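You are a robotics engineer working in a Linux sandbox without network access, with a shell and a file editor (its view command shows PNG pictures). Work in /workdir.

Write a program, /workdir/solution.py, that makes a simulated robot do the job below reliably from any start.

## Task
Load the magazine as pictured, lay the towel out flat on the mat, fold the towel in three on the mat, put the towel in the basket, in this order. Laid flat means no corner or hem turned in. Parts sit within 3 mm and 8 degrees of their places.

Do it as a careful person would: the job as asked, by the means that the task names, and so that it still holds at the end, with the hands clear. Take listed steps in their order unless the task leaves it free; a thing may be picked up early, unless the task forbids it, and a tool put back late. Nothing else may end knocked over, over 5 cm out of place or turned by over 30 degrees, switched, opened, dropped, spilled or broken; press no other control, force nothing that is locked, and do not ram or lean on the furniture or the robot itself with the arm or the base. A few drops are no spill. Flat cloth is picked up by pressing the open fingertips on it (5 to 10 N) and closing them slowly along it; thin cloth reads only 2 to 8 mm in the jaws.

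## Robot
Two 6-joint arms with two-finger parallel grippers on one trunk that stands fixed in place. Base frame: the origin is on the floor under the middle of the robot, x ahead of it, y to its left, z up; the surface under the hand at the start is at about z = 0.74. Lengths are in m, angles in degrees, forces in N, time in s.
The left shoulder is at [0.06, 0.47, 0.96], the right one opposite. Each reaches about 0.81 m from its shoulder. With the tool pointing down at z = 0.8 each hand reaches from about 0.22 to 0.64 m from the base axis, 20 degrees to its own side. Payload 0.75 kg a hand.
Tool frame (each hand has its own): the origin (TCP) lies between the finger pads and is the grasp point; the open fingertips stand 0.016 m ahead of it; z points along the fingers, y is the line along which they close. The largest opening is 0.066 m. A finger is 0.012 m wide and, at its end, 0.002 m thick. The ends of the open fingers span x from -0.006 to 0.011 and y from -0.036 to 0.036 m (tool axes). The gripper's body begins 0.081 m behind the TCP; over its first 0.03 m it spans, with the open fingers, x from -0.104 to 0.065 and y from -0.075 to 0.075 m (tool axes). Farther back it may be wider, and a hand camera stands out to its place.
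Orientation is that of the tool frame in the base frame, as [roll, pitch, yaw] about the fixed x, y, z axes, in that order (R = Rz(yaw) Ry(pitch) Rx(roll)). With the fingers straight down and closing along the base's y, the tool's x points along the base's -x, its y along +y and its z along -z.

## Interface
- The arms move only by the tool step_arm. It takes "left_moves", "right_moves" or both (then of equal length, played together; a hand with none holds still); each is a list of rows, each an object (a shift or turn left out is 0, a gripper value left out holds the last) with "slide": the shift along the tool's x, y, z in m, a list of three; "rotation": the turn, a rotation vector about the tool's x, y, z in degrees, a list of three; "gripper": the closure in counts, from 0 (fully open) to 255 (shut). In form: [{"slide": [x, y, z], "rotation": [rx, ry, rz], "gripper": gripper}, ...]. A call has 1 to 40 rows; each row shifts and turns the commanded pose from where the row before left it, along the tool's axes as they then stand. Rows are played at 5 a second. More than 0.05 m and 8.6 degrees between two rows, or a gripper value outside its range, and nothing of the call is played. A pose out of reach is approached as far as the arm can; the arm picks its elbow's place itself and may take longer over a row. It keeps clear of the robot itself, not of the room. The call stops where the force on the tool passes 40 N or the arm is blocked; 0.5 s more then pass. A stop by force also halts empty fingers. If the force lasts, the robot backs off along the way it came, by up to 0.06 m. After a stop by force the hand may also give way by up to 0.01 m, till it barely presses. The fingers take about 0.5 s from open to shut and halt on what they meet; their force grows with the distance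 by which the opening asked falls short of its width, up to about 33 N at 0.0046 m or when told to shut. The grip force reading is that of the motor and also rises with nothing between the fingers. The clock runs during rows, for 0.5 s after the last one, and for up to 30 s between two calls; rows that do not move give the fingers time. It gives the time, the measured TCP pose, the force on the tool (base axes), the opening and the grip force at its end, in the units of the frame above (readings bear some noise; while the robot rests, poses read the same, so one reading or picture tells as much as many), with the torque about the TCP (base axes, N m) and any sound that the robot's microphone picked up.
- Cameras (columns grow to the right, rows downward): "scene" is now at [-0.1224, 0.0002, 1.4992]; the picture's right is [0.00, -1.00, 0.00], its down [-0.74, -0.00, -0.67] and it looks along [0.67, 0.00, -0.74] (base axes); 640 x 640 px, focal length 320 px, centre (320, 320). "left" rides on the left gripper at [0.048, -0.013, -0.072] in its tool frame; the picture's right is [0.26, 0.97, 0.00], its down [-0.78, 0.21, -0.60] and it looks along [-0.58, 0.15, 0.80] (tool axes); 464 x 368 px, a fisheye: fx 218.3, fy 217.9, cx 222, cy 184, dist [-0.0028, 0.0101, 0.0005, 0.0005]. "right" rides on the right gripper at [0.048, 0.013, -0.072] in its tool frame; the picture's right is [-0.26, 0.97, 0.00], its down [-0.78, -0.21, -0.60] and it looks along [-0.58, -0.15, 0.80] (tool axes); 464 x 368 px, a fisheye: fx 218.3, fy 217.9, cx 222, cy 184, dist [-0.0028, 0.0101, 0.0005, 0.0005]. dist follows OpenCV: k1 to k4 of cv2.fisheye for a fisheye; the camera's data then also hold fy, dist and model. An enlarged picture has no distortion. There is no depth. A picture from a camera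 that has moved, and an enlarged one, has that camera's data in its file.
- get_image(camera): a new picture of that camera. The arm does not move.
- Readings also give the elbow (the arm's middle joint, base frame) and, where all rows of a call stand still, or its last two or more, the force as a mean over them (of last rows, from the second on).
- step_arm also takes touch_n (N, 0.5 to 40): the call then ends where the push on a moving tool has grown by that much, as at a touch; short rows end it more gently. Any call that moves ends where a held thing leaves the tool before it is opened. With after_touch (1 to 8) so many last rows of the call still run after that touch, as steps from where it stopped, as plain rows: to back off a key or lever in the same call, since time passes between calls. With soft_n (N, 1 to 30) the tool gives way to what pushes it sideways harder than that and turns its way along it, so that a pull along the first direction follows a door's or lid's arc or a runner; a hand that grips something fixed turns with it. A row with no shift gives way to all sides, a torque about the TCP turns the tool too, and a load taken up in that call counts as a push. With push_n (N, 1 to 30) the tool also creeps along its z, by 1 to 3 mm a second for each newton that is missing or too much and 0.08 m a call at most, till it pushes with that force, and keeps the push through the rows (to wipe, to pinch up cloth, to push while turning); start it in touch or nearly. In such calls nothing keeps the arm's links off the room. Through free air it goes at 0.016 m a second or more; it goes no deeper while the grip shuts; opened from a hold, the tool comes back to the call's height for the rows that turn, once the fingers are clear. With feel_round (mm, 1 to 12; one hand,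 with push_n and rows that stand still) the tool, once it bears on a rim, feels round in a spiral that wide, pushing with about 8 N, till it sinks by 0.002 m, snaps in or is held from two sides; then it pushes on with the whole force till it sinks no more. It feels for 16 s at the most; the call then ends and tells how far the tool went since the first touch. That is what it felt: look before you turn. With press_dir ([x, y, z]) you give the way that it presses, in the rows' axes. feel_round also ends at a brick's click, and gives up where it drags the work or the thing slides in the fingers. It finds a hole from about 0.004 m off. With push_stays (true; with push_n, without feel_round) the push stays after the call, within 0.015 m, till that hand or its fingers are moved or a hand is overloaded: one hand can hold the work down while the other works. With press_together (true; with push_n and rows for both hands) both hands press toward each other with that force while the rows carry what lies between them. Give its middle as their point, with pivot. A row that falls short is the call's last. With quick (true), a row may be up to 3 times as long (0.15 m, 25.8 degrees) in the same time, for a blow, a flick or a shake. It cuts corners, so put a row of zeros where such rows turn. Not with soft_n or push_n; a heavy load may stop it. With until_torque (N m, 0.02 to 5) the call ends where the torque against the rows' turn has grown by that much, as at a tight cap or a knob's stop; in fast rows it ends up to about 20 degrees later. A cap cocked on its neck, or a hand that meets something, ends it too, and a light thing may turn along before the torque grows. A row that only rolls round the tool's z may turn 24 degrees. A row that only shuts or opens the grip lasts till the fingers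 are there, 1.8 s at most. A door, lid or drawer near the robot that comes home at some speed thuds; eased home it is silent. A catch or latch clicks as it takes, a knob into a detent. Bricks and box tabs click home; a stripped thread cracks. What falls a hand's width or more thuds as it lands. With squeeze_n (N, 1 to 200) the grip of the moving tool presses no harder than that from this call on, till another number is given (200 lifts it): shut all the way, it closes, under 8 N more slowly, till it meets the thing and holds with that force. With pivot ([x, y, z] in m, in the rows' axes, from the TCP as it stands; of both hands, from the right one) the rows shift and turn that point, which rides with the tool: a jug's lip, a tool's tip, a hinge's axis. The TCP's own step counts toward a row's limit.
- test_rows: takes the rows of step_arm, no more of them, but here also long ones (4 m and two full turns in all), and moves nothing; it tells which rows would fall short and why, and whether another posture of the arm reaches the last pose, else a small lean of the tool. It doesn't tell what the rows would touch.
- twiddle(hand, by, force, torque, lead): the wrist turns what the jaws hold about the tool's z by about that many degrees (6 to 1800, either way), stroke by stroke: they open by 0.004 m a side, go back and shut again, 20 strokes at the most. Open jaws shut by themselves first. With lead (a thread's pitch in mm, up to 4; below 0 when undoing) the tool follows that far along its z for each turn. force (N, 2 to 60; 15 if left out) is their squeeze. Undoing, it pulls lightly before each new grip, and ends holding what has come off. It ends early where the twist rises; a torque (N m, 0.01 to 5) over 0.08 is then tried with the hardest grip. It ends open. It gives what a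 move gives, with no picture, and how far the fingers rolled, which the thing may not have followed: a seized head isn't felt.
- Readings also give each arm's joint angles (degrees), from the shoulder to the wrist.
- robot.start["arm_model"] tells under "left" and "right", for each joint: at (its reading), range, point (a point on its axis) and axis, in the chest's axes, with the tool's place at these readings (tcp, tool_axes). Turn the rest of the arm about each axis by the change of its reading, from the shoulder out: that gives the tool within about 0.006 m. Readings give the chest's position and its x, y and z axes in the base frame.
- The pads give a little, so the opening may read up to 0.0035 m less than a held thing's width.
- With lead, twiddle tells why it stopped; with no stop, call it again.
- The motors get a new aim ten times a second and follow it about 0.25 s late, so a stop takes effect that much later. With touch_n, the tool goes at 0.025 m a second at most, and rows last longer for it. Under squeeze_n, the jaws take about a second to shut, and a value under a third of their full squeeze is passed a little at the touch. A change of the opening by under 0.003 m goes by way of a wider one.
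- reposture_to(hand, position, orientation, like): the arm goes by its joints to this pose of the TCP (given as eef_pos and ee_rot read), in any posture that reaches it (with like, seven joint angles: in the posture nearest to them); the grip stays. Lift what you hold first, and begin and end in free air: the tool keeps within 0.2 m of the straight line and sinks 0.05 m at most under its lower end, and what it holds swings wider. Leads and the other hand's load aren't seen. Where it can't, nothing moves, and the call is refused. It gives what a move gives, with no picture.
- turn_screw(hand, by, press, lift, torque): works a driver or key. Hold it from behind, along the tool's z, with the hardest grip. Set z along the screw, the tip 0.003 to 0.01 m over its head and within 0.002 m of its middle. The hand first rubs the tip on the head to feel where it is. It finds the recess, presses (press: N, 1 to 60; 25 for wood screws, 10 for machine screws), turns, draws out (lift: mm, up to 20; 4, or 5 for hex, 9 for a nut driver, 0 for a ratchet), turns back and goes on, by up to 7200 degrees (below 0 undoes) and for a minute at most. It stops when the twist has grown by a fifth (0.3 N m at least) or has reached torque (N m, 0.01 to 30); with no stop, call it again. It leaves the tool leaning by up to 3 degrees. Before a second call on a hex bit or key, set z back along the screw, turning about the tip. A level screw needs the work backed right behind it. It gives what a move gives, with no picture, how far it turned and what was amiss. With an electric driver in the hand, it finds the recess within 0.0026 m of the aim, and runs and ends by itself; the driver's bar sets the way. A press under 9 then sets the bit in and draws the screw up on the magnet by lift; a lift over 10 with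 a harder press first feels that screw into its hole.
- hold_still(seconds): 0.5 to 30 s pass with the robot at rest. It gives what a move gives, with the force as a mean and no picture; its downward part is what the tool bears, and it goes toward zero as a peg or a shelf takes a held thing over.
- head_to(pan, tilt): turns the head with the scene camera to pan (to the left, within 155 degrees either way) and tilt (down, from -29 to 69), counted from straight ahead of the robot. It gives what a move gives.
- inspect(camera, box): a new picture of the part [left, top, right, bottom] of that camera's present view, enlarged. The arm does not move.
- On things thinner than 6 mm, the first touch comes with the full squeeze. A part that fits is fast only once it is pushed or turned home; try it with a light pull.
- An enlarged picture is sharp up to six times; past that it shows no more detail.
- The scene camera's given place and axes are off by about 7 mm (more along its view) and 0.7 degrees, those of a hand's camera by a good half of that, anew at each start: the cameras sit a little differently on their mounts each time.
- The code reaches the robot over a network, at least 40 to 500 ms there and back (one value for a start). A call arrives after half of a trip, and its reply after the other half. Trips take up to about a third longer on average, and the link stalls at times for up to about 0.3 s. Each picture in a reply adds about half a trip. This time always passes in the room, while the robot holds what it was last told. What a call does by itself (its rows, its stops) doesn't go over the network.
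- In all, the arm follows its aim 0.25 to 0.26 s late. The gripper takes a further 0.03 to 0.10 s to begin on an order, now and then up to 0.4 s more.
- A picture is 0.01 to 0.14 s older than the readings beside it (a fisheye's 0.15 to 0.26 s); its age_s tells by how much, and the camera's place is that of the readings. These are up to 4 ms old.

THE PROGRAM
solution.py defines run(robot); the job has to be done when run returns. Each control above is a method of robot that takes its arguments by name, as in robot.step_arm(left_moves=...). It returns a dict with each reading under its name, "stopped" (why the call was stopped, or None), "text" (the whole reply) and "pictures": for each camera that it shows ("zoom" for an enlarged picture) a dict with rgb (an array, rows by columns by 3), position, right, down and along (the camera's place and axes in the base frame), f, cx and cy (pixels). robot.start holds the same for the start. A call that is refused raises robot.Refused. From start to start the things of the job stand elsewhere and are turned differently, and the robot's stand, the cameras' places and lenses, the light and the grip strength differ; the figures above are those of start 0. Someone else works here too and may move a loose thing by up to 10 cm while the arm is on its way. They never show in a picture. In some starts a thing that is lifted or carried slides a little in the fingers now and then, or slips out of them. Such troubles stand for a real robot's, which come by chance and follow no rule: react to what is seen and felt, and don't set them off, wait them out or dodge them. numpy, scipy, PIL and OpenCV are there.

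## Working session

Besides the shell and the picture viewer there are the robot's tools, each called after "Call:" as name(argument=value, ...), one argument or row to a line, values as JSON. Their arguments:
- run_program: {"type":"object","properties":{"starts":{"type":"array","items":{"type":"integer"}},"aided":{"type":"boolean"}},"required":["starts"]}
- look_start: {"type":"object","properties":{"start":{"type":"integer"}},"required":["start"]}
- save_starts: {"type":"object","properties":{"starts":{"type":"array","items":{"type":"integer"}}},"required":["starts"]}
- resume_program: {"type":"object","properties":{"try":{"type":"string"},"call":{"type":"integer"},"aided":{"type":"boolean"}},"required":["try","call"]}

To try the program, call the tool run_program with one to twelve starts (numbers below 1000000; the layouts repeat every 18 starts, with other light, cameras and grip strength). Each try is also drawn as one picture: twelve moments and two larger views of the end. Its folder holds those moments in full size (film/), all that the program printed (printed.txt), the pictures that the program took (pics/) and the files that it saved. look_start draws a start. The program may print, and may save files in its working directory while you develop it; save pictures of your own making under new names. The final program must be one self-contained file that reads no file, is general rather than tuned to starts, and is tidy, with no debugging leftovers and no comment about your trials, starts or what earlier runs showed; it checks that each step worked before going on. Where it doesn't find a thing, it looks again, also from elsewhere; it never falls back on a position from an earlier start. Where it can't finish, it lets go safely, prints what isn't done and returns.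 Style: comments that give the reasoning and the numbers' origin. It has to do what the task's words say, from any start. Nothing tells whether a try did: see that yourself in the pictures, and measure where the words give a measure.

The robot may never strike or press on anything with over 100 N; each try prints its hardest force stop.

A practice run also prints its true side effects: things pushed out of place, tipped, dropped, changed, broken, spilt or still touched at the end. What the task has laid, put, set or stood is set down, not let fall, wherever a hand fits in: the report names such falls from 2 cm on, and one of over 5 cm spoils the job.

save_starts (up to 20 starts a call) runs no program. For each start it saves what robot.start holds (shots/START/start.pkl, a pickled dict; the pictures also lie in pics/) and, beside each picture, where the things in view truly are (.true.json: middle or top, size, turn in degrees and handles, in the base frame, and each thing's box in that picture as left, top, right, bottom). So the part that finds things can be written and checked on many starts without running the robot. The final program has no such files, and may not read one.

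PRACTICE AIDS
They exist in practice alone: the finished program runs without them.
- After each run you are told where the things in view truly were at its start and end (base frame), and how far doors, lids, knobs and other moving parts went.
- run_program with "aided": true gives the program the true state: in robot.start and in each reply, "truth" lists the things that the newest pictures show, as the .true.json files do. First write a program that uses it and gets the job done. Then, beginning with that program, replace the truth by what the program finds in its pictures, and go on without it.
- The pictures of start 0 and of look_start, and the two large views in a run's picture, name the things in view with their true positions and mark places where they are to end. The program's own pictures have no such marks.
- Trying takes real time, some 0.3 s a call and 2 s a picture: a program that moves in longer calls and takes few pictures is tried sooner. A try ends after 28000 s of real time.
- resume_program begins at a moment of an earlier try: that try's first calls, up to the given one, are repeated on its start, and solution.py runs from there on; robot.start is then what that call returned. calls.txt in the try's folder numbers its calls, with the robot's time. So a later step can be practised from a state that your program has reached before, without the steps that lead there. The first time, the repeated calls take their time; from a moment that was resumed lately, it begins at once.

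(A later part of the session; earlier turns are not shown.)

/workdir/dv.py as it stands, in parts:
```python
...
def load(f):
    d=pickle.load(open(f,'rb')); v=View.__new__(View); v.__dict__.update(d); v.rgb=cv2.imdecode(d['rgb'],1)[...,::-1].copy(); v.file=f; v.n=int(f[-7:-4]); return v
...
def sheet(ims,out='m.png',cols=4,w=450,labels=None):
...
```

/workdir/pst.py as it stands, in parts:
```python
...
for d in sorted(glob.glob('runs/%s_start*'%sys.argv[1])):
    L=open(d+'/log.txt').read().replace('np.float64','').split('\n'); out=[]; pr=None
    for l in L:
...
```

```bash
cd /workdir && grep -E -A8 "^\[367 #" runs/049_start20/log.txt | sed 's/array//g; s/np.float64//g' | cut -c1-230 | tail -9;  grep -E -A6 "^\[382 #.*STEP" runs/049_start20/log.txt | sed 's/array//g; s/np.float64//g' | cut -c1-330; grep -B3 -A2 "passed its limit" runs/049_start20/log.txt | sed 's/array//g; s/np.float64//g' | cut -c1-200 | head -14; python3 -c "
from dv import *
sheet([load('runs/049_start20/v%03d.pkl'%n) for n in (71,72,81,82,84,85,105,107)]+[load('runs/050_start20/v%03d.pkl'%n) for n in (63,65,67,69)],cols=4,w=420)"
```

```text
[175 #126 v38] insert (np.True_, ([-1.1,  0.5,  0. ]), ([-0.2,  0.1,  1.4]))
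[178 #128 v38] move True
[187 #137 v40] pick ('coated', ([0.6344, 0.1947, 0.74  ]), 0, 16, ([ 2.3, -0. , 10.8]), 0.0145)
  [206] {'stopped': 'stopped in row 3 (left hand): the force on the tool passed its limit at 40 N (the readings are from after the stop); the commanded pose is now the measured one', 'the left tool we
[207 #144 v41] insert (np.False_, ([-0. ,  0.7,  0. ]), ([ 1.9, -1.4,  4.5]))
[212 #149 v42] insert (np.True_, ([-0.7,  0.4,  0. ]), ([ 1.1, -0.4,  0.4]))
--
[298 #221 v54] move True
[304 #224 v55] survey ([], [0, 1, 2, 3, 4, 5, 6, 7, 8, 9], ([0.5896, 0.3112, 0.74  ]))
[316 #232 v57] pick ('cover', ([0.5887, 0.3124, 0.74  ]), -15, 4, ([-0.5,  0.3,  9.4]), 0.0328)
  [335] {'stopped': 'stopped in row 3 (left hand): the force on the tool passed its limit at 40 N (the readings are from after the stop); the commanded pose is now the measured one', 'the left tool we
[336 #238 v57] insert (np.True_, ([-0.5,  0.3,  0. ]), ([ 1.8, -1.2, -0.7]))
[338 #240 v57] move True
--
```

```bash
cd /workdir && wc -l src/*.py && cat src/g_hands.py
```

```text
   206 src/a_geometry.py
   340 src/b_arm.py
   206 src/c_calibration.py
   329 src/d_room.py
   470 src/e_magazine.py
   137 src/f_towel.py
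   335 src/g_hands.py
   389 src/h_laundry.py
    36 src/z_main.py
  2448 total


# ----------------------------------------------------------------------------
# Handling cloth
# ----------------------------------------------------------------------------

PINCH = 0.048                   # the opening that a pinch starts from; narrower ones may raise no pleat
ROCK = 3                        # degrees, more than the slope that may lie unknown under the fingers
CLOTH_THICKNESS = 0.0035        # how far over the ground the finger ends are reckoned when they bear on cloth
STACK_STEP = 0.002              # how much higher they stand on three layers than on the bare mat
# A stroke away from the robot digs in, as its friction turns the arm down about the shoulder,
# and the same pull lifts the finger that holds the cloth. So their forces must differ widely.
STROKE_FORCE, HOLD_FORCE = 2.5, 14
SHOULDER_STIFFNESS = 300        # N m per rad, from the force readings against the depth of a command


def tilted(R, towards, angle):
    """Tool axes with the fingers swung towards a level direction by so many degrees."""
    return turn(np.radians(angle) * np.cross(towards, UP)) @ R


class Grip:
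    """A pinch at p with axes R. The inner finger stays in place, so that the rest of the towel
    is not pulled, and the outer one gathers the cloth. `slope` lowers the outer finger by so
    many degrees. At the edge of a stack it runs on the mat, `step` lower than the inner one,
    and so takes all layers along."""

    def __init__(self, p, R, opening, inward, slope, step):
        self.p, self.R, self.opening, self.inward, self.slope, self.step = p, R, opening, inward, slope, step

    def pose(self, opening, rock=0):
        """The hand's pose when it has closed to an opening, or rocked onto its outer finger."""
        angle = self.slope + rock + np.degrees(self.step / max(opening, 0.014))     # a gathered stack is that thick
        inner = self.p + self.opening / 2 * self.inward + (self.step + opening * np.radians(max(rock, 0))) * UP
        opening = max(opening, 0.002)
        return inner - opening / 2 * tilted(self.inward, self.inward, angle), tilted(self.R, self.inward, angle)

    def heights(self, p, R):
        """How high the inner and the outer finger stand when the open hand is at a pose."""
        return p[2] + np.array([0.5, -0.5]) * self.opening * R[2, 1] * np.sign(R[:, 1] @ self.inward)

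    def course(self):
        """The poses between which the hand moves."""
        return [self.pose(self.opening, ROCK), self.pose(self.opening, -ROCK)] + self.poses(5 if self.step else 2)[1:]

    def poses(self, count):
        return [self.pose(opening) for opening in np.linspace(self.opening, 0, count)]


class Hands:
    """Pinching, carrying, laying and wiping cloth."""

    def __init__(self, rig, room):
        self.rig, self.room, self.mat = rig, room, room.mat
        self.left, self.right = self.arms = rig.arms
        self.grips = {}             # by the arms that hold cloth
        self.slack = {}             # how far each hand last stood over its aim in free air

    def see(self):
        """The towel as the head sees it, with the empty hands away: first found, then enlarged."""
        withdraw(self.rig, self.room, *(arm for arm in self.arms if arm not in self.grips))
        rough = Cloth(self.rig.look(), self.mat.centre * [1, 0, 1] + [0, -0.1, 0], 0.65, 0.003)
        if rough.share < 0.1:       # three layers still cover a third
            raise Trouble("the towel is not in sight")
        low, high = rough.outline.min(0), rough.outline.max(0)
        centre, half = (low + high) / 2, (high - low).max() / 2 + 0.03
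        return Cloth(self.rig.look_over(centre, half), centre, half + 0.02)

    def check_unmoved(self, cloth):
        """Someone may have moved the towel while the hands were on their way."""
        plan = cloth.plan
        view = self.rig.look_over(cloth.centre, plan.size * plan.cell / 2)
        red = plan.draw(view, CLOTH_Z, redness(view.rgb)) > RED
        if np.sum(red & (cv2.dilate(cloth.mask, disc(6)) == 0)) * plan.cell ** 2 > 0.0004:
            raise Trouble("the towel has been moved")

    # --- poses ---

    def over(self, p, R, gap=0.0, opening=0.0):
        """The pose at which the lowest corner of the finger ends is `gap` over a layer of cloth at p."""
        ground = MAT_Z if self.mat.outside(p) < 0 else TABLE_Z
        lowest = 0.006 * abs(R[2, 0]) + (opening / 2 + 0.002) * abs(R[2, 1])
        return at_height(p, ground + CLOTH_THICKNESS + lowest + gap), R

    def reaching(self, arm, p, R):
        """A pose at p with axes R, leaned away from the shoulder as far as it takes to get there."""
        R = arm.leaned_out(p, R, int(100 - np.degrees(np.arccos(np.clip(-R[2, 2], -1, 1)))))
        if R is None:
            raise OutOfReach("the %s arm cannot hold the towel there" % arm.name)
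        return p, R

    def turned(self, arm, angle, p):
        """Upright axes for the way to p, with the hand turned by an angle or as far as its wrist goes."""
        here, R = arm.aim()
        old, new = heading(here - arm.shoulder), heading(p - arm.shoulder)
        return pointing(new + np.clip(wrap(yaw_of(R) - old) + old - new + angle, -145, 145))

    def stance(self, arm, plan, yaw, slack, lean, opening=0.0, beside=None):
        """Tool axes R with level jaws that let an arm work through the poses `plan(R)`, as near to
        `yaw` and `lean` as reach and room allow. The yaw may differ by `slack` degrees; with 90,
        any will do. `beside` holds the other hand's poses, if it is to move."""
        options = [(abs(tilt - lean) + abs(off) * (0.5 if slack == 90 else 1) + flip / 9, yaw + off + flip, tilt) for tilt in range(-12, 53, 4)
                   for off in range(-slack, slack + 1, 15) for flip in ((0, 180) if slack == 90 else (0,))]
        other = self.rig.other(arm)
        beside = np.vstack([arm_shape(other, joints) for joints in ([other.solve(*pose) for pose in beside] if beside else [other.goal])])
        for _, turned, tilt in sorted(options):
            try:
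                poses = plan(pointing(turned, tilt))
                poses = [raised(poses[1], 0.05), raised(poses[0], 0.05)] + poses + [raised(poses[-1], 0.035)]
                # The wrist must keep one posture, as it turns wildly where it is nearly straight.
                # 1 cm of reach is kept for corrections.
                roll, bend = np.degrees([arm.solve(p + extra * unit(p - arm.shoulder), R)[3:5] for p, R in poses for extra in (0.01, -0.01)]).T
                if (np.abs(roll).max() < 85 and (bend * np.sign(bend[0])).min() > 10
                        and all(apart(arm_shape(arm, arm.solve(*pose)), beside) > 0.018 for pose in poses)
                        and self.room.passable(arm, arm.solve(*poses[0]), poses, opening, margin=0.003)):
                    return pointing(turned, tilt)
            except OutOfReach:
                continue
        raise OutOfReach("the %s hand cannot get at the towel" % arm.name)

    # --- motions ---

    def move(self, *stages, **options):
        """Go through stages {arm: pose}, and make sure that what was held still is."""
        paths = {arm: [stage[arm] for stage in stages] for arm in stages[0]}
        try:
            reason = self.rig.move(paths, persist=True, **options)
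        except OutOfReach:          # a straight line would wind the wrist up
            reason = self.rig.move(paths, persist=True, **{**options, "swing": True})
        if reason:
            raise Trouble("a move was cut short (%s)" % reason)
        for arm in self.grips:
            if not self.holds(arm):
                raise Trouble("the towel slipped from the %s hand" % arm.name)

    def holds(self, arm):
        """Thin cloth reads 2 to 8 mm in the jaws, and empty jaws 0."""
        return arm.opening > 0.0008

    def hover(self, arm, pose, opening):
        travel(self.rig, self.room, arm, *raised(pose, 0.05), opening, TABLE_Z + 0.11)

    def rise(self, arms):
        """Go 4 cm up, leaning further where the reach ends."""
        self.move({arm: self.reaching(arm, *raised(arm.aim(), 0.04)) for arm in arms}, speed=0.08)

    def shortfall(self, arm, force):
        """How much deeper a hand must be sent to press with this force. The force readings are
        mostly friction, but a soft arm presses by staying behind its aim."""
        p, aim = arm.pose()[0], arm.aim()[0]
        return force * norm((aim - arm.shoulder)[:2]) ** 2 / SHOULDER_STIFFNESS + self.slack[arm] - (p - aim)[2]

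    def press(self, poses, forces, opening=None, start=0.008):
        """Come down on the cloth from `start` over these poses, till each hand presses with its
        force. Returns how far over the poses the aims must lie for that."""
        heights = dict.fromkeys(poses, start)
        self.move({arm: raised(pose, start) for arm, pose in poses.items()}, speed=0.08, opening=opening, rest=1)
        self.slack = {arm: np.clip((arm.pose()[0] - arm.aim()[0])[2], -0.002, 0.002) for arm in poses}
        for _ in range(12):
            missing = {arm: self.shortfall(arm, forces[arm]) for arm in poses}
            # 4 mm over the expected top, a hand that is behind has not necessarily met anything.
            going = [arm for arm in poses if missing[arm] > (0.0007 if heights[arm] < 0.004 else -0.002)]
            if not going:
                return {arm: heights[arm] - missing[arm] for arm in poses}
            for arm in going:
                heights[arm] -= np.clip(missing[arm] + 0.001, 0.002, 0.005)
            self.move({arm: raised(pose, heights[arm]) for arm, pose in poses.items()}, speed=0.03, rest=1)
        raise Trouble("the fingers met nothing")

    def grip_for(self, p, R, opening, inward, step=0.0):
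        inward = unit(at_height(R[:, 1], 0)) * np.sign(R[:, 1] @ inward)
        inner, outer = (self.over(p + sign * opening / 2 * inward, R)[0][2] for sign in (1, -1))
        return Grip(at_height(p, inner), R, opening, inward, np.degrees((inner - outer) / opening), step)

    def level(self, grips, force, start):
        """Press both finger ends of each hand on the cloth. If only the outer one bore, the cloth
        would slide away under the other; if only the inner one, it would stay flat. So the hand
        rocks from one onto the other, and notes how high each stands. Returns as `press` does."""
        heights = self.press({arm: grip.pose(grip.opening, ROCK) for arm, grip in grips.items()}, dict.fromkeys(grips, force),
                             max(grip.opening for grip in grips.values()), start)
        first = {arm: grip.heights(*arm.pose()) for arm, grip in grips.items()}
        self.move({arm: raised(grip.pose(grip.opening, -ROCK), heights[arm]) for arm, grip in grips.items()}, rows=3, rest=1)
        for arm, grip in grips.items():
            second = grip.heights(*arm.pose())
            # Midway between the two poses the inner finger was this much too high, and the outer one that much.
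            inner, outer = (first[arm] - second) * [0.5, -0.5]
            grip.slope += np.clip(np.degrees((outer - inner) / grip.opening), -ROCK, ROCK)
            heights[arm] -= np.clip(self.shortfall(arm, force), -0.003, 0.003)
        return heights

    def pinch(self, grips, force=7, start=0.008):
        """From over the cloth: press the finger ends on it, close them along it in 2 s, and lift 2 cm."""
        heights = self.level(grips, force, start)
        opening = max(grip.opening for grip in grips.values())

        def stage(share):
            return {arm: raised(grip.pose(grip.opening * share), heights[arm]) for arm, grip in grips.items()}

        self.move(stage(1), rows=2)
        # A stack lifts the fingers as it is gathered, so the hand eases off on the way.
        for shares in np.array_split(np.linspace(0.9, 0, 10), 3 if any(grip.step for grip in grips.values()) else 1):
            self.move(*map(stage, shares), opening=opening * shares[-1], rows=1, rest=2)
            for arm in grips:
                heights[arm] += max(-self.shortfall(arm, force) - 0.001, 0)
        self.move({arm: raised(grip.pose(0), max(heights[arm], 0) + 0.02) for arm, grip in grips.items()}, speed=0.06, rest=1)
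        self.grips.update({arm: grip for arm, grip in grips.items() if self.holds(arm)})
        return all(arm in self.grips for arm in grips)

    def corner_grip(self, corner, R, attempt=0):
        """The pinch with these axes that has the fingers just inside a corner, by its margins.
        Each new attempt takes more cloth."""
        opening = PINCH + 0.006 * attempt
        if abs(corner.angle - 90) < 25:
            p = corner.point + sum((abs(leg @ R[:, 1]) * opening / 2 + margin) * leg for leg, margin in zip(corner.legs, corner.margins))
        else:
            p = corner.point + (corner.margins[0] + opening / 2) * corner.inward
        return self.grip_for(p, R, opening, corner.inward)

    def corner_stance(self, arm, corner, slack, beside=None):
        """Axes that close along a corner's first leg, with the hand facing away from its shoulder."""
        outward = heading(corner.point - arm.shoulder)
        return self.stance(arm, lambda R: self.corner_grip(corner, R, 2).course() + self.corner_grip(corner, R).poses(2),
                           outward + wrap(heading(corner.legs[0]) + 90 - outward, 180), slack, 4, PINCH, beside)

    def take(self, arm, corner, R):
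        """Pinch a corner, as the hand's own camera sees it."""
        for attempt in range(3):
            grip = self.corner_grip(corner, R, attempt)
            self.hover(arm, grip.pose(grip.opening), MAX_OPENING)
            seen = Cloth(self.rig.close_up(arm, grip.p, 0.085), grip.p, 0.085)
            # A pinch that has failed may have pushed the corner along.
            near = [c.point for c in seen.corners
                    if norm(c.point - corner.point) < (0.055 if attempt else 0.025) and c.inward @ corner.inward > 0.7]
            if near and corner.pointed:
                corner.point = min(near, key=lambda point: norm(point - corner.point))
                grip = self.corner_grip(corner, R, attempt)
            if seen.depth(grip.p) < 0 or abs(seen.depth(corner.point)) > 0.025:
                raise Trouble("the towel's corner is not where it was")
            if self.pinch({arm: grip}):
                return
        raise Trouble("the %s hand got no hold of the towel" % arm.name)

    def take_anywhere(self, arm, cloth):
        """Pinch a heap that offers no corner, from a height that allows for many layers."""
        places = cloth.outline[::20] + 0.04 * unit(cloth.centre - cloth.outline[::20])
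        for p in sorted(places[cloth.depth(places) > 0.02], key=lambda p: norm(p - arm.shoulder)):
            def grip(R):
                return self.grip_for(p, R, 0.056, cloth.centre - p)

            try:
                R = self.stance(arm, lambda R: grip(R).course(), heading(p - arm.shoulder), 90, 4, 0.056)
            except OutOfReach:
                continue
            self.hover(arm, raised(grip(R).pose(0.056), 0.03), MAX_OPENING)
            if self.pinch({arm: grip(R)}, start=0.03):
                return grip(R).inward
            raise Trouble("the %s hand got no hold of the towel" % arm.name)
        raise OutOfReach("the towel is out of the %s hand's reach" % arm.name)

    def let_go(self, *arms):
        """Set the held cloth down, open the fingers and rise."""
        poses = {arm: [self.over(*arm.aim(), gap, 0.03) for gap in np.arange(0.005, 0.04, 0.004)] for arm in arms}
        self.move({arm: next((pose for pose in poses[arm] if self.room.clearance(*pose, 0.03) > 0.002), arm.aim()) for arm in arms}, speed=0.06)
        for arm in arms:
            del self.grips[arm]
        self.move({arm: arm.aim() for arm in arms}, opening=0.03, rest=2)
        self.rise(arms)

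    def give_up_hold(self):
        """After a mishap: lay down whatever is held, on the mat if it hangs free."""
        held, self.grips = [arm for arm in self.grips if self.holds(arm)], {}
        for arm in self.arms:
            if arm not in held:
                self.rig.grip(arm, 0.03, 2)
        withdraw(self.rig, self.room, *(arm for arm in self.arms if arm not in held))
        for arm in held:
            p, R = arm.aim()
            if p[2] > MAT_Z + 0.1:
                p, R = at_height(self.mat.point([-0.05, 0.1 * arm.side]), p[2]), self.turned(arm, 0, self.mat.centre)
                self.rig.go(arm, *self.reaching(arm, p, R), speed=0.12, swing=True, persist=True)
            lows = (self.reaching(arm, at_height(p, z), R) for z in np.arange(MAT_Z + 0.02, p[2], 0.02))
            low = next((pose for pose in lows if self.room.passable(arm, arm.goal, [pose], 0.03)), arm.aim())
            self.rig.go(arm, *low, speed=0.12, persist=True)
            self.rig.grip(arm, 0.03, 2)

    def recover(self, trouble):
        print("Trying again, as %s." % trouble)
        self.give_up_hold()

    def fingertips(self, ways, forces):
        """Press a fingertip of each hand, shut, on the first point of its way along the cloth.
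        Returns a function that gives the stage at a share of the ways."""
        axes, beside = {}, None
        for arm in sorted(ways, key=lambda arm: -norm(ways[arm][-1] - arm.shoulder)):
            axes[arm] = self.stance(arm, lambda R: [self.over(p, R) for p in ways[arm]], heading(ways[arm][0] - arm.shoulder),
                                    90, 16, beside=beside)
            beside = [self.over(p, axes[arm], gap) for p, gap in zip(ways[arm], (0.05, 0))]
        # The hands swing in from the far side, so the one that goes nearest comes first.
        for arm in sorted(ways, key=lambda arm: ways[arm][0][0]):
            self.hover(arm, self.over(ways[arm][0], axes[arm]), 0.0)
        heights = self.press({arm: self.over(ways[arm][0], axes[arm]) for arm in ways}, forces)
        return lambda share: {arm: self.over(start + share * (end - start), axes[arm], heights[arm]) for arm, (start, end) in ways.items()}

    def stroke(self, cloth, start, end, hold):
        """Slide a fingertip over the cloth, while one of the other hand holds the cloth in place:
        at `hold`, or as far to its own side of that as it must. Returns whether they could."""
        arms = sorted(self.arms, key=lambda arm: norm(end - arm.shoulder) - norm(hold - arm.shoulder))
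        for shift in (0, 0.04, 0.08, 0.12):
            for arm in arms:
                place = hold - arm.side * shift * self.mat.axes[1]
                try:
                    if cloth.depth(place) > 0.015:
                        other = self.rig.other(arm)
                        stage = self.fingertips({arm: (start, end), other: (place, place)}, {arm: STROKE_FORCE, other: HOLD_FORCE})
                        self.move(stage(1), speed=0.03, rest=2)
                        self.rise(self.arms)
                        return True
                except OutOfReach:
                    withdraw(self.rig, self.room, *self.arms)
        return False

    def tug(self, ways):
        """Slide a fingertip of each hand from start to end, taking the cloth along.
        Cloth that is pulled too hard keeps wrinkles, so this ends once the hands fall behind."""
        stage = self.fingertips(ways, dict.fromkeys(ways, 3))

        def behind():
            return sum((arm.aim()[0] - arm.pose()[0]) @ unit(end - start) for arm, (start, end) in ways.items())

        first, longest = behind(), max(norm(end - start) for start, end in ways.values())
        for share in np.linspace(0, 1, int(np.ceil(longest / 0.006)) + 1)[1:]:
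            self.move(stage(share), speed=0.03, rest=1)
            if behind() - first > 0.016:
                break
        self.rise(ways)
```

```bash
cd /workdir && cat src/h_laundry.py src/z_main.py
```

```text
# ----------------------------------------------------------------------------
# The towel: laying it flat, folding it and putting it away
# ----------------------------------------------------------------------------

FARTHEST = 0.712                # from a shoulder to a fingertip on the mat, with the hand leaned till its camera nearly touches


def slope(span, drop):
    """(distance to go, height) along a run that lays hanging cloth down. The hand must go
    sideways faster than it sinks, or the cloth piles up under it; the last 3 cm pull it taut."""
    return [(0.03 + (span - 0.03) * share, drop * share) for share in (1, 0.75, 0.5, 0.25, 0)] + [(0, 0)]


class Laundry(Hands):
    """The three steps with the towel."""

    def __init__(self, rig, room):
        super().__init__(rig, room)
        self.ahead, self.across = self.mat.axes
        # The towel is to lie as central on the mat as the farther arm's reach to its far corner
        # allows. The mat has 3 cm to spare on each side.
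        arm = max(self.arms, key=lambda arm: norm(self.mat.centre - arm.shoulder))
        shift = np.clip((norm((self.mat.point([0.14, arm.side * 0.12]) - arm.shoulder)[:2]) - FARTHEST) / 1.4, 0, 0.022)
        self.place = Rectangle(self.mat.point([-shift, arm.side * shift]), self.mat.yaw, [TOWEL_SIDE] * 2)
        self.tried = []             # where heaps have shown corners that were taken in vain

    # --- with one corner in the hand ---

    def trail(self, inward):
        """Let the towel hang from the right hand, then lay it along the front of the table while
        moving to the right. The corner that hung lowest ends up trailing, in the left hand's reach.
        The hand turns so that the way `inward` from its pinch trails too, or the towel would twist."""
        arm, (p, R) = self.right, self.right.aim()
        # The lane begins short of the magazine and stays in sight beyond the trunk.
        lane, first = max(self.mat.centre[0] - 0.06, 0.36), np.clip(self.mat.centre[1] + 0.17, 0.05, 0.12)
        # Along it the arm points about 40 degrees to the left, and the wrist turns 140 from there.
        turned = pointing(40 + np.clip(wrap(yaw_of(R) + 90 - heading(inward) - 40), -140, 140))

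        def stage(q, lean):
            return {arm: self.reaching(arm, q, tilted(turned, direction(heading(q - arm.shoulder)), lean))}

        self.move({arm: self.reaching(arm, at_height(p, TABLE_Z + 0.15), pointing(yaw_of(R)))}, speed=0.15, swing=True)
        stages = [stage(np.array([lane, first - 0.46 + left, TABLE_Z + 0.02 + height]), 120 * height) for left, height in slope(0.46, 0.38)]
        self.move(stage(np.array([lane, (p[1] + first) / 2, TABLE_Z + 0.44]), 50), stages[0], speed=0.2, swing=True, rest=4)
        self.move(*stages[1:], speed=0.15, swing=True)

    def hold_true_corner(self, cloth):
        """Get a real corner into the right hand, and return the opposite one. What looks like a
        corner on a heap may be a fold; then the towel trails short, and its tip is taken instead."""
        corners = sorted(cloth.corners, key=cloth.doubt)
        for _ in range(3):
            # The jaws close across the hem that will later be stretched between the hands.
            corners = [c.led_by(np.cross(c.inward, UP)) for c in corners if all(norm(c.point - p) > 0.015 for p in self.tried)]
            try:
                corner, R = self.first_in_reach(self.right, corners)
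            except OutOfReach:
                inward = self.take_anywhere(self.right, self.see())
            else:
                self.tried.append(corner.point)
                self.take(self.right, corner, R)
                inward = corner.inward
            self.tried = []
            self.trail(inward)
            held = self.right.pose()[0]
            tip = self.see().farthest(lambda outline: norm(outline - held))
            # The diagonal is 0.42 m, of which the pinch and the lifted end take up to 9 cm.
            if norm(tip.point - held) > 0.325:
                return tip
            self.let_go(self.right)
            corners = [tip]
        raise Trouble("no corner of the towel was found")

    def first_in_reach(self, arm, corners):
        """The first corner on the table that a hand can take, with the hand's axes."""
        for corner in corners:
            if self.mat.local(corner.point)[0] > -TABLE_EDGE:
                try:
                    return corner, self.corner_stance(arm, corner, 90)
                except OutOfReach:
                    continue
        raise OutOfReach("no corner of the towel is in the %s hand's reach" % arm.name)

    # --- with two points in the hands ---

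    def pair(self, middle, height, width, axes):
        """The stage with the hands on either side of `middle`, their bodies leaned apart if need be."""
        for tilt in range(0, 41, 5):
            stage = {arm: self.reaching(arm, at_height(middle + arm.side * width / 2 * self.across, MAT_Z + height),
                                        tilted(axes[arm], -arm.side * self.across, tilt)) for arm in self.arms}
            if apart(*(arm_shape(arm, arm.solve(*pose)) for arm, pose in stage.items())) > 0.04:
                return stage
        raise OutOfReach("the hands are in each other's way")

    def hang(self, middle, drop, axes, most):
        """Lift the towel clear and draw the hands apart till it is taut, which shows in their
        falling behind. Returns their distance."""
        width = min(norm(self.left.pose()[0] - self.right.pose()[0]), most)
        self.move({arm: self.reaching(arm, at_height(arm.aim()[0], TABLE_Z + 0.12), arm.aim()[1]) for arm in self.arms}, speed=0.12)
        self.move(self.pair(middle, drop + 0.07, width, axes), speed=0.15, rest=2)
        while width < most:
            width += 0.012
            self.move(self.pair(middle, drop + 0.07, width, axes), speed=0.06, rest=1)
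            reached = norm(self.left.pose()[0] - self.right.pose()[0])
            if width - reached > 0.007:
                return reached - 0.003
        return width

    def lay(self, drop, most):
        """Lay what hangs between the hands on the mat, moving away from the robot. The hands end
        6 cm short of the far hem's place, as the 3 cm of cloth beyond their pinches are still
        turned back on top."""
        middle, end = self.place.point([-0.06, 0]), self.place.point([TOWEL_SIDE / 2 - 0.058, 0])
        # Both hands turn with the line between them, so that neither twists its corner.
        angle = heading(self.across) - heading(self.left.aim()[0] - self.right.aim()[0])
        axes = {arm: self.turned(arm, angle, middle + arm.side * 0.13 * self.across) for arm in self.arms}
        width = self.hang(middle, drop, axes, most)
        stages = [self.pair(end - left * self.ahead, 0.015 + height, width, axes)
                  for left, height in slope(min(end[0] - TRUNK_X - 0.02, drop + 0.06), drop)]
        self.move(stages[0], speed=0.15, rest=4)
        self.move(*stages[1:], speed=0.12)

    def open_out(self, cloth):
        """From any heap to a towel that lies roughly open, its near corners free.

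        Held at a corner and on the far hem 7 cm from the opposite one, the towel hangs in two
        unequal flaps. Laid down so, the longer one is on top, and shows a corner next to the first."""
        tip = self.hold_true_corner(cloth)
        self.take(self.left, *self.first_in_reach(self.left, [tip.hem_point(self.ahead)]))
        self.lay(0.24, 0.30)
        self.let_go(self.left)
        held = self.right.pose()[0]
        corner = self.see().farthest(lambda outline: -outline @ self.ahead)
        self.take(self.left, *self.first_in_reach(self.left, [corner.led_by(corner.point - held, (0.009, 0.014))]))
        self.lay(0.26, 0.29)
        self.let_go(*self.arms)

    def near_corners(self, cloth):
        """The ends {arm: corner} of a whole hem that faces the robot, or None."""
        best = 0.3, None
        for first in cloth.corners:
            for second in cloth.corners:
                hem = first.point - second.point
                beyond = direction(heading(hem) - 90)
                if (0.21 < norm(hem) < 0.315 and beyond @ self.ahead > 0.6 and (cloth.centre - first.point) @ beyond > 0.06
                        and first.inward @ hem < 0 < second.inward @ hem and min(first.inward @ beyond, second.inward @ beyond) > 0.3):
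                    doubt = (cloth.doubt(first) + cloth.doubt(second)) / 2 + 1.5 * abs(norm(hem) - TOWEL_SIDE) + 0.1 * (1 - beyond @ self.ahead)
                    if doubt < best[0]:
                        best = doubt, {self.left: first, self.right: second}
        if best[1] is None and cloth.share > 0.78:
            # A corner is turned under, but the box shows where it belongs.
            box = cloth.box()
            return {arm: tip.moved(box.point([-1, arm.side] * box.size / 2), box.axes * [[1], [-arm.side]])
                    for arm, tip in zip(self.arms, cloth.tips()[::-1])}
        return best[1]

    def lay_again(self, corners):
        """Take the near hem's ends and lay the towel anew. The pinches close across that hem:
        their pleats then run along it, and the towel hangs at its full width."""
        beyond = np.cross(corners[self.left].point - corners[self.right].point, UP)
        axes, beside = {}, [parked(self.right)]
        for arm in self.arms:
            axes[arm] = self.corner_stance(arm, corners[arm].led_by(beyond, (0.009, 0.014)), 30, beside)
            beside = self.corner_grip(corners[arm], axes[arm]).course()
        for arm in self.arms:
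            self.take(arm, corners[arm], axes[arm])
        self.lay(0.26, 0.29)
        self.let_go(*self.arms)

    def turn_out(self, cloth, done):
        """Turn out the flap that laying leaves on the far hem. One fingertip holds the towel while
        the other slides against the flap's edge; once a part has tipped over, the rest follows.
        The line is the one where most is missing, or near the middle, and not among those `done`.
        Returns whether there was one."""
        box = cloth.box()
        outline, lines = box.local(cloth.outline), []
        for station in np.linspace(-1, 1, 21) * (box.size[1] / 2 - 0.025):
            hems = outline[np.abs(outline[:, 1] - station) < 0.002, 0]
            if len(hems) and 0.012 < TOWEL_SIDE - np.ptp(hems) < 0.09 and all(abs(s - station) > 0.03 for s in done):
                lines.append((np.ptp(hems) + 0.1 * abs(station), station, hems.min(), hems.max()))
        for _, station, near, far in sorted(lines):
            # The raised fold hides about 8 mm of the flap's width; the stroke begins 2 cm before its edge.
            flap = max(TOWEL_SIDE - (far - near), 0.022) + 0.008
            if self.stroke(cloth, *(box.point([u, station]) for u in (far - flap - 0.02, far + flap / 2, near + 0.03))):
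                done.append(station)
                return True
        return False

    def iron(self, cloth, done):
        """Stroke out a corner that has kept a curl from the pinch, unless its number is among
        those `done`. Returns whether there was one."""
        points, short = cloth.apexes()
        for k in np.argsort(-short):
            if BLUNT <= short[k] < 0.035 and k not in done:
                done.append(k)
                outward = unit(points[k] - cloth.centre)
                # Where the arm's reach ends, the stroke does so early.
                if any(self.stroke(cloth, points[k] - (short[k] + 0.045) * outward, points[k] - early * outward,
                                   cloth.centre - 0.04 * outward) for early in (0.006, 0.02)):
                    return True
        return False

    def smooth(self, cloth, done):
        """Pull the towel taut where it is narrowest, across or lengthwise, on a line that is not
        among those `done`. Returns whether there was one."""
        box = cloth.box()
        outline, lines = box.local(cloth.outline), []
        for axis in (0, 1):
            for station in np.linspace(-1, 1, 13) * (box.size[1 - axis] / 2 - 0.018):
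                hems = outline[np.abs(outline[:, 1 - axis] - station) < 0.002, axis]
                if len(hems) and TOWEL_SIDE - np.ptp(hems) > 0.008 and all(a != axis or abs(s - station) > 0.03 for a, s in done):
                    lines.append((np.ptp(hems), axis, station, hems.min(), hems.max()))
        for _, axis, station, low, high in sorted(lines):
            middle, along = box.centre + station * box.axes[1 - axis], box.axes[axis]
            # What the whole box lacks is made up mostly on the side that is wrinkled.
            rough = np.array([cloth.unevenness(middle + 0.7 * hem * along, 0.045) for hem in (high, low)]) ** 2
            ends = box.size[axis] / 2 + (TOWEL_SIDE - box.size[axis]) * rough / rough.sum()
            ways = [(middle + (hem - sign * 0.012) * along, middle + sign * (end - 0.008) * along)
                    for sign, hem, end in zip((1, -1), (high, low), ends)]
            try:
                self.tug(dict(zip(self.arms if axis == 1 or station > 0 else self.arms[::-1], ways)))
            except OutOfReach:
                continue
            done.append((axis, station))
            return True
        return False

    def lay_flat(self):
        """Work on the towel till it is seen flat on the mat, and return it as seen."""
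        laid, strokes, ironed, tugs = False, [], [], []
        for _ in range(40):
            cloth = self.see()
            # The mat's edge is only 4 mm high, and a hem may reach a little over it.
            placed = self.mat.outside(cloth.outline).max() < 0.012
            flat = placed and cloth.lies_flat()
            if flat and (cloth.share > 0.98 or len(tugs) > 1):
                return cloth
            try:
                if laid and not flat and cloth.share > 0.75 and len(strokes) < 3 and self.turn_out(cloth, strokes):
                    continue
                if placed and cloth.share > 0.94 and self.iron(cloth, ironed):
                    continue
                if placed and cloth.share > 0.94 and len(tugs) < 2 and self.smooth(cloth, tugs):
                    continue
                if flat:
                    return cloth
                # A hem that has been held and has not opened the towel was a fold.
                corners = cloth.share > (0.7 if laid else 0.5) and self.near_corners(cloth)
                laid, strokes, ironed, tugs = True, [], [], []
                if corners:
                    self.lay_again(corners)
                else:
                    self.open_out(cloth)
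            except Trouble as trouble:
                self.recover(trouble)
        raise Trouble("the towel would not lie flat")

    # --- folding ---

    def fold(self, cloth):
        """Fold in three like a Z, in one motion: both side hems are pinched a third from the far
        end, and that line is carried over to the near hem. The far third follows and ends on top."""
        box = cloth.box()
        ahead, third = box.axes[0], box.size[0] / 3
        radius = third - PINCH / 2
        # The hand rolls with the cloth by 25 degrees, or less where the trunk is in its way.
        roll = np.clip(450 * (box.centre[0] - box.size[0] / 2 - TRUNK_X - 0.09), 0, 25)

        def grip(arm, R):
            return self.grip_for(box.point([third / 2, arm.side * (box.size[1] / 2 - 0.018)]), R, PINCH, -ahead)

        def arc(arm, R):
            """About the first crease."""
            poses = []
            for angle in (45, 70, 90, 115, 140, 160, 180):
                p = box.point([-third / 2 + radius * np.cos(np.radians(angle)), arm.side * (box.size[1] / 2 - 0.018)])
                height = max(0.005 + radius * np.sin(np.radians(angle)), 0.02)
                poses.append(self.reaching(arm, at_height(p, MAT_Z + height), tilted(pointing(yaw_of(R), 4), ahead, roll * angle / 180)))
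            return poses

        axes, beside = {}, [parked(self.right)]
        for arm in self.arms:
            axes[arm] = self.stance(arm, lambda R: grip(arm, R).course() + arc(arm, R), box.yaw - 90 * arm.side, 30, 12, PINCH, beside)
            beside = grip(arm, axes[arm]).poses(2)
        grips = {arm: grip(arm, axes[arm]) for arm in self.arms}
        for arm in self.arms:
            self.hover(arm, grips[arm].pose(PINCH), PINCH)
        self.check_unmoved(cloth)
        if not (self.pinch(grips) or self.pinch({arm: grip(arm, axes[arm]) for arm in self.arms if arm not in self.grips})):
            raise Trouble("a side of the towel was not caught")
        arcs = {arm: arc(arm, axes[arm]) for arm in self.arms}
        self.move(*[dict(zip(arcs, poses)) for poses in zip(*arcs.values())], speed=0.08)
        self.let_go(*self.arms)

    # --- the basket ---

    def stow(self, cloth):
        """Take the strip's right end and draw it over the basket's left rim. Its tail stays in
        touch with the table, which keeps the layers together."""
        arm, box, basket = self.right, cloth.box(), self.room.basket
        across, opening = box.axes[1], 0.064
        edge = box.point([-0.008, -box.size[1] / 2])

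        def grip(R):
            return self.grip_for(edge + (opening / 2 - 0.006) * across, R, opening, across, STACK_STEP)

        R = self.stance(arm, lambda R: grip(R).course() + [raised(grip(R).pose(0), 0.1)], box.yaw, 0, 24, opening / 2)
        self.hover(arm, grip(R).pose(opening), MAX_OPENING)
        self.check_unmoved(cloth)
        if not self.pinch({arm: grip(R)}, 6):
            raise Trouble("the folded towel was not caught")
        p, held = arm.aim()
        lift = [{arm: (p + along * across + height * UP, held)} for along, height in ((-0.015, 0), (0.01, 0.04), (0.04, 0.08))]
        self.move(*lift[1:], speed=0.08, rest=1)
        # A layer that was missed still lies where the strip's near corner was, in the head's sight.
        view = self.rig.look_over(edge + 0.06 * across, 0.13)
        spots = box.point([[u - box.size[0] / 2, v - box.size[1] / 2] for u in np.arange(0.01, 0.035, 0.005) for v in np.arange(0.015, 0.06, 0.005)])
        if np.mean(sample(redness(view.rgb), view.project(spots)) > RED) > 0.15:
            self.move(*lift[1::-1], speed=0.08)
            self.let_go(arm)
            raise Trouble("the towel's lowest layer was not caught")
        turned = rot_z(np.radians(basket.yaw + 90 - box.yaw)) @ R

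        def stage(u, height):
            return {arm: self.reaching(arm, at_height(basket.point([u, -0.012]), MAT_Z + height), turned)}

        for first in np.arange(-0.24, -0.07, 0.01):
            tail = basket.point([first - 0.08, 0.06]) + 0.05 * UP
            if self.room.gap(tail[None]) > 0.01 or first > -0.17:
                try:
                    stages = [stage(first, 0.34), stage(first, 0.275), stage(0.4 * first, 0.225)]
                    break
                except OutOfReach:
                    continue
        else:
            raise OutOfReach("the basket is too far away")
        self.move({arm: self.reaching(arm, at_height(p + 0.05 * across, MAT_Z + 0.2), R)},
                  {arm: self.reaching(arm, at_height(p + 0.05 * across + 0.04 * box.axes[0], MAT_Z + 0.34), R)}, stages[0], speed=0.12, swing=True, rest=4)
        self.move(*stages[1:], stage(0.02, 0.15), stage(0.08, 0.075), stage(0.122, 0.03), stage(0.112, 0.025), speed=0.1)
        self.let_go(arm)

    def is_folded(self, cloth):
        """Whether the towel is a strip a third as wide as it is long. The top layer's hem may
        stand up, and then seems 2 cm further away."""
        width, length = cloth.box().size
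        return 0.085 < width < 0.135 and 0.27 < length < 0.325 and cloth.share < 0.42

    def is_stowed(self):
        """Whether the towel lies at full length inside the basket's rim."""
        cloth = self.see()
        # What lies inside is seen through the rim's opening; the basket's place is good to 8 mm.
        outline = cloth.view.on_plane(cloth.view.project(cloth.outline), BASKET_RIM_Z)
        return self.room.basket.outside(outline).max() < 0.008 and cloth.box().size.max() > 0.24

    def find_basket(self):
        """The basket as it stands now."""
        for _ in range(2):
            basket = find_basket(self.rig.look())
            if basket:
                self.room.basket = basket
                return basket
        raise Trouble("the basket was not found")

    def run(self, done):
        """Do the three steps, and keep the list `done` of those that hold."""
        for _ in range(8):
            folded = "folded" in done and self.is_folded(cloth := self.see())
            if not folded:
                done.clear()
                cloth = self.lay_flat()
                done.append("flat")
            try:
                if not folded:
                    self.fold(cloth)
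                    cloth = self.see()
                    if not (self.is_folded(cloth) and self.mat.outside(cloth.outline).max() < 0.02):
                        raise Trouble("the fold came out crooked")
                    done.append("folded")
                self.find_basket()
                self.stow(cloth)
                if not self.is_stowed():
                    done.remove("folded")
                    raise Trouble("the towel does not lie well in the basket")
                done.append("stowed")
                return
            except Trouble as trouble:
                self.recover(trouble)
        raise Trouble("the towel would not be folded and put away")


# ----------------------------------------------------------------------------
# The whole job
# ----------------------------------------------------------------------------

STEPS = {"loaded": "load the magazine", "flat": "lay the towel flat",
         "folded": "fold the towel in three", "stowed": "put the towel in the basket"}


def attempt(robot, step, *arguments):
    """Do a step; if it gives up, say why. Returns whether it came to its end."""
    try:
        step(*arguments)
    except (Trouble, robot.Refused) as reason:
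        print("Giving up, as %s." % reason)
        return False
    return True


def run(robot):
    rig, done = Rig(robot), []
    try:
        room = Room(rig, calibrate(rig))
    except (Trouble, robot.Refused) as reason:
        print("Giving up, as %s." % reason)
    else:
        loader, laundry = Loader(rig, room), Laundry(rig, room)
        loaded = attempt(robot, loader.run)
        # The towel does not depend on the magazine, so it is done in any case.
        if not attempt(robot, laundry.run, done):
            attempt(robot, laundry.give_up_hold)
        done += ["loaded"] * loaded
        attempt(robot, withdraw, rig, room, *rig.arms)
    missing = [text for step, text in STEPS.items() if step not in done]
    print("Not done: %s." % "; ".join(missing) if missing else "All four steps are done.")
```

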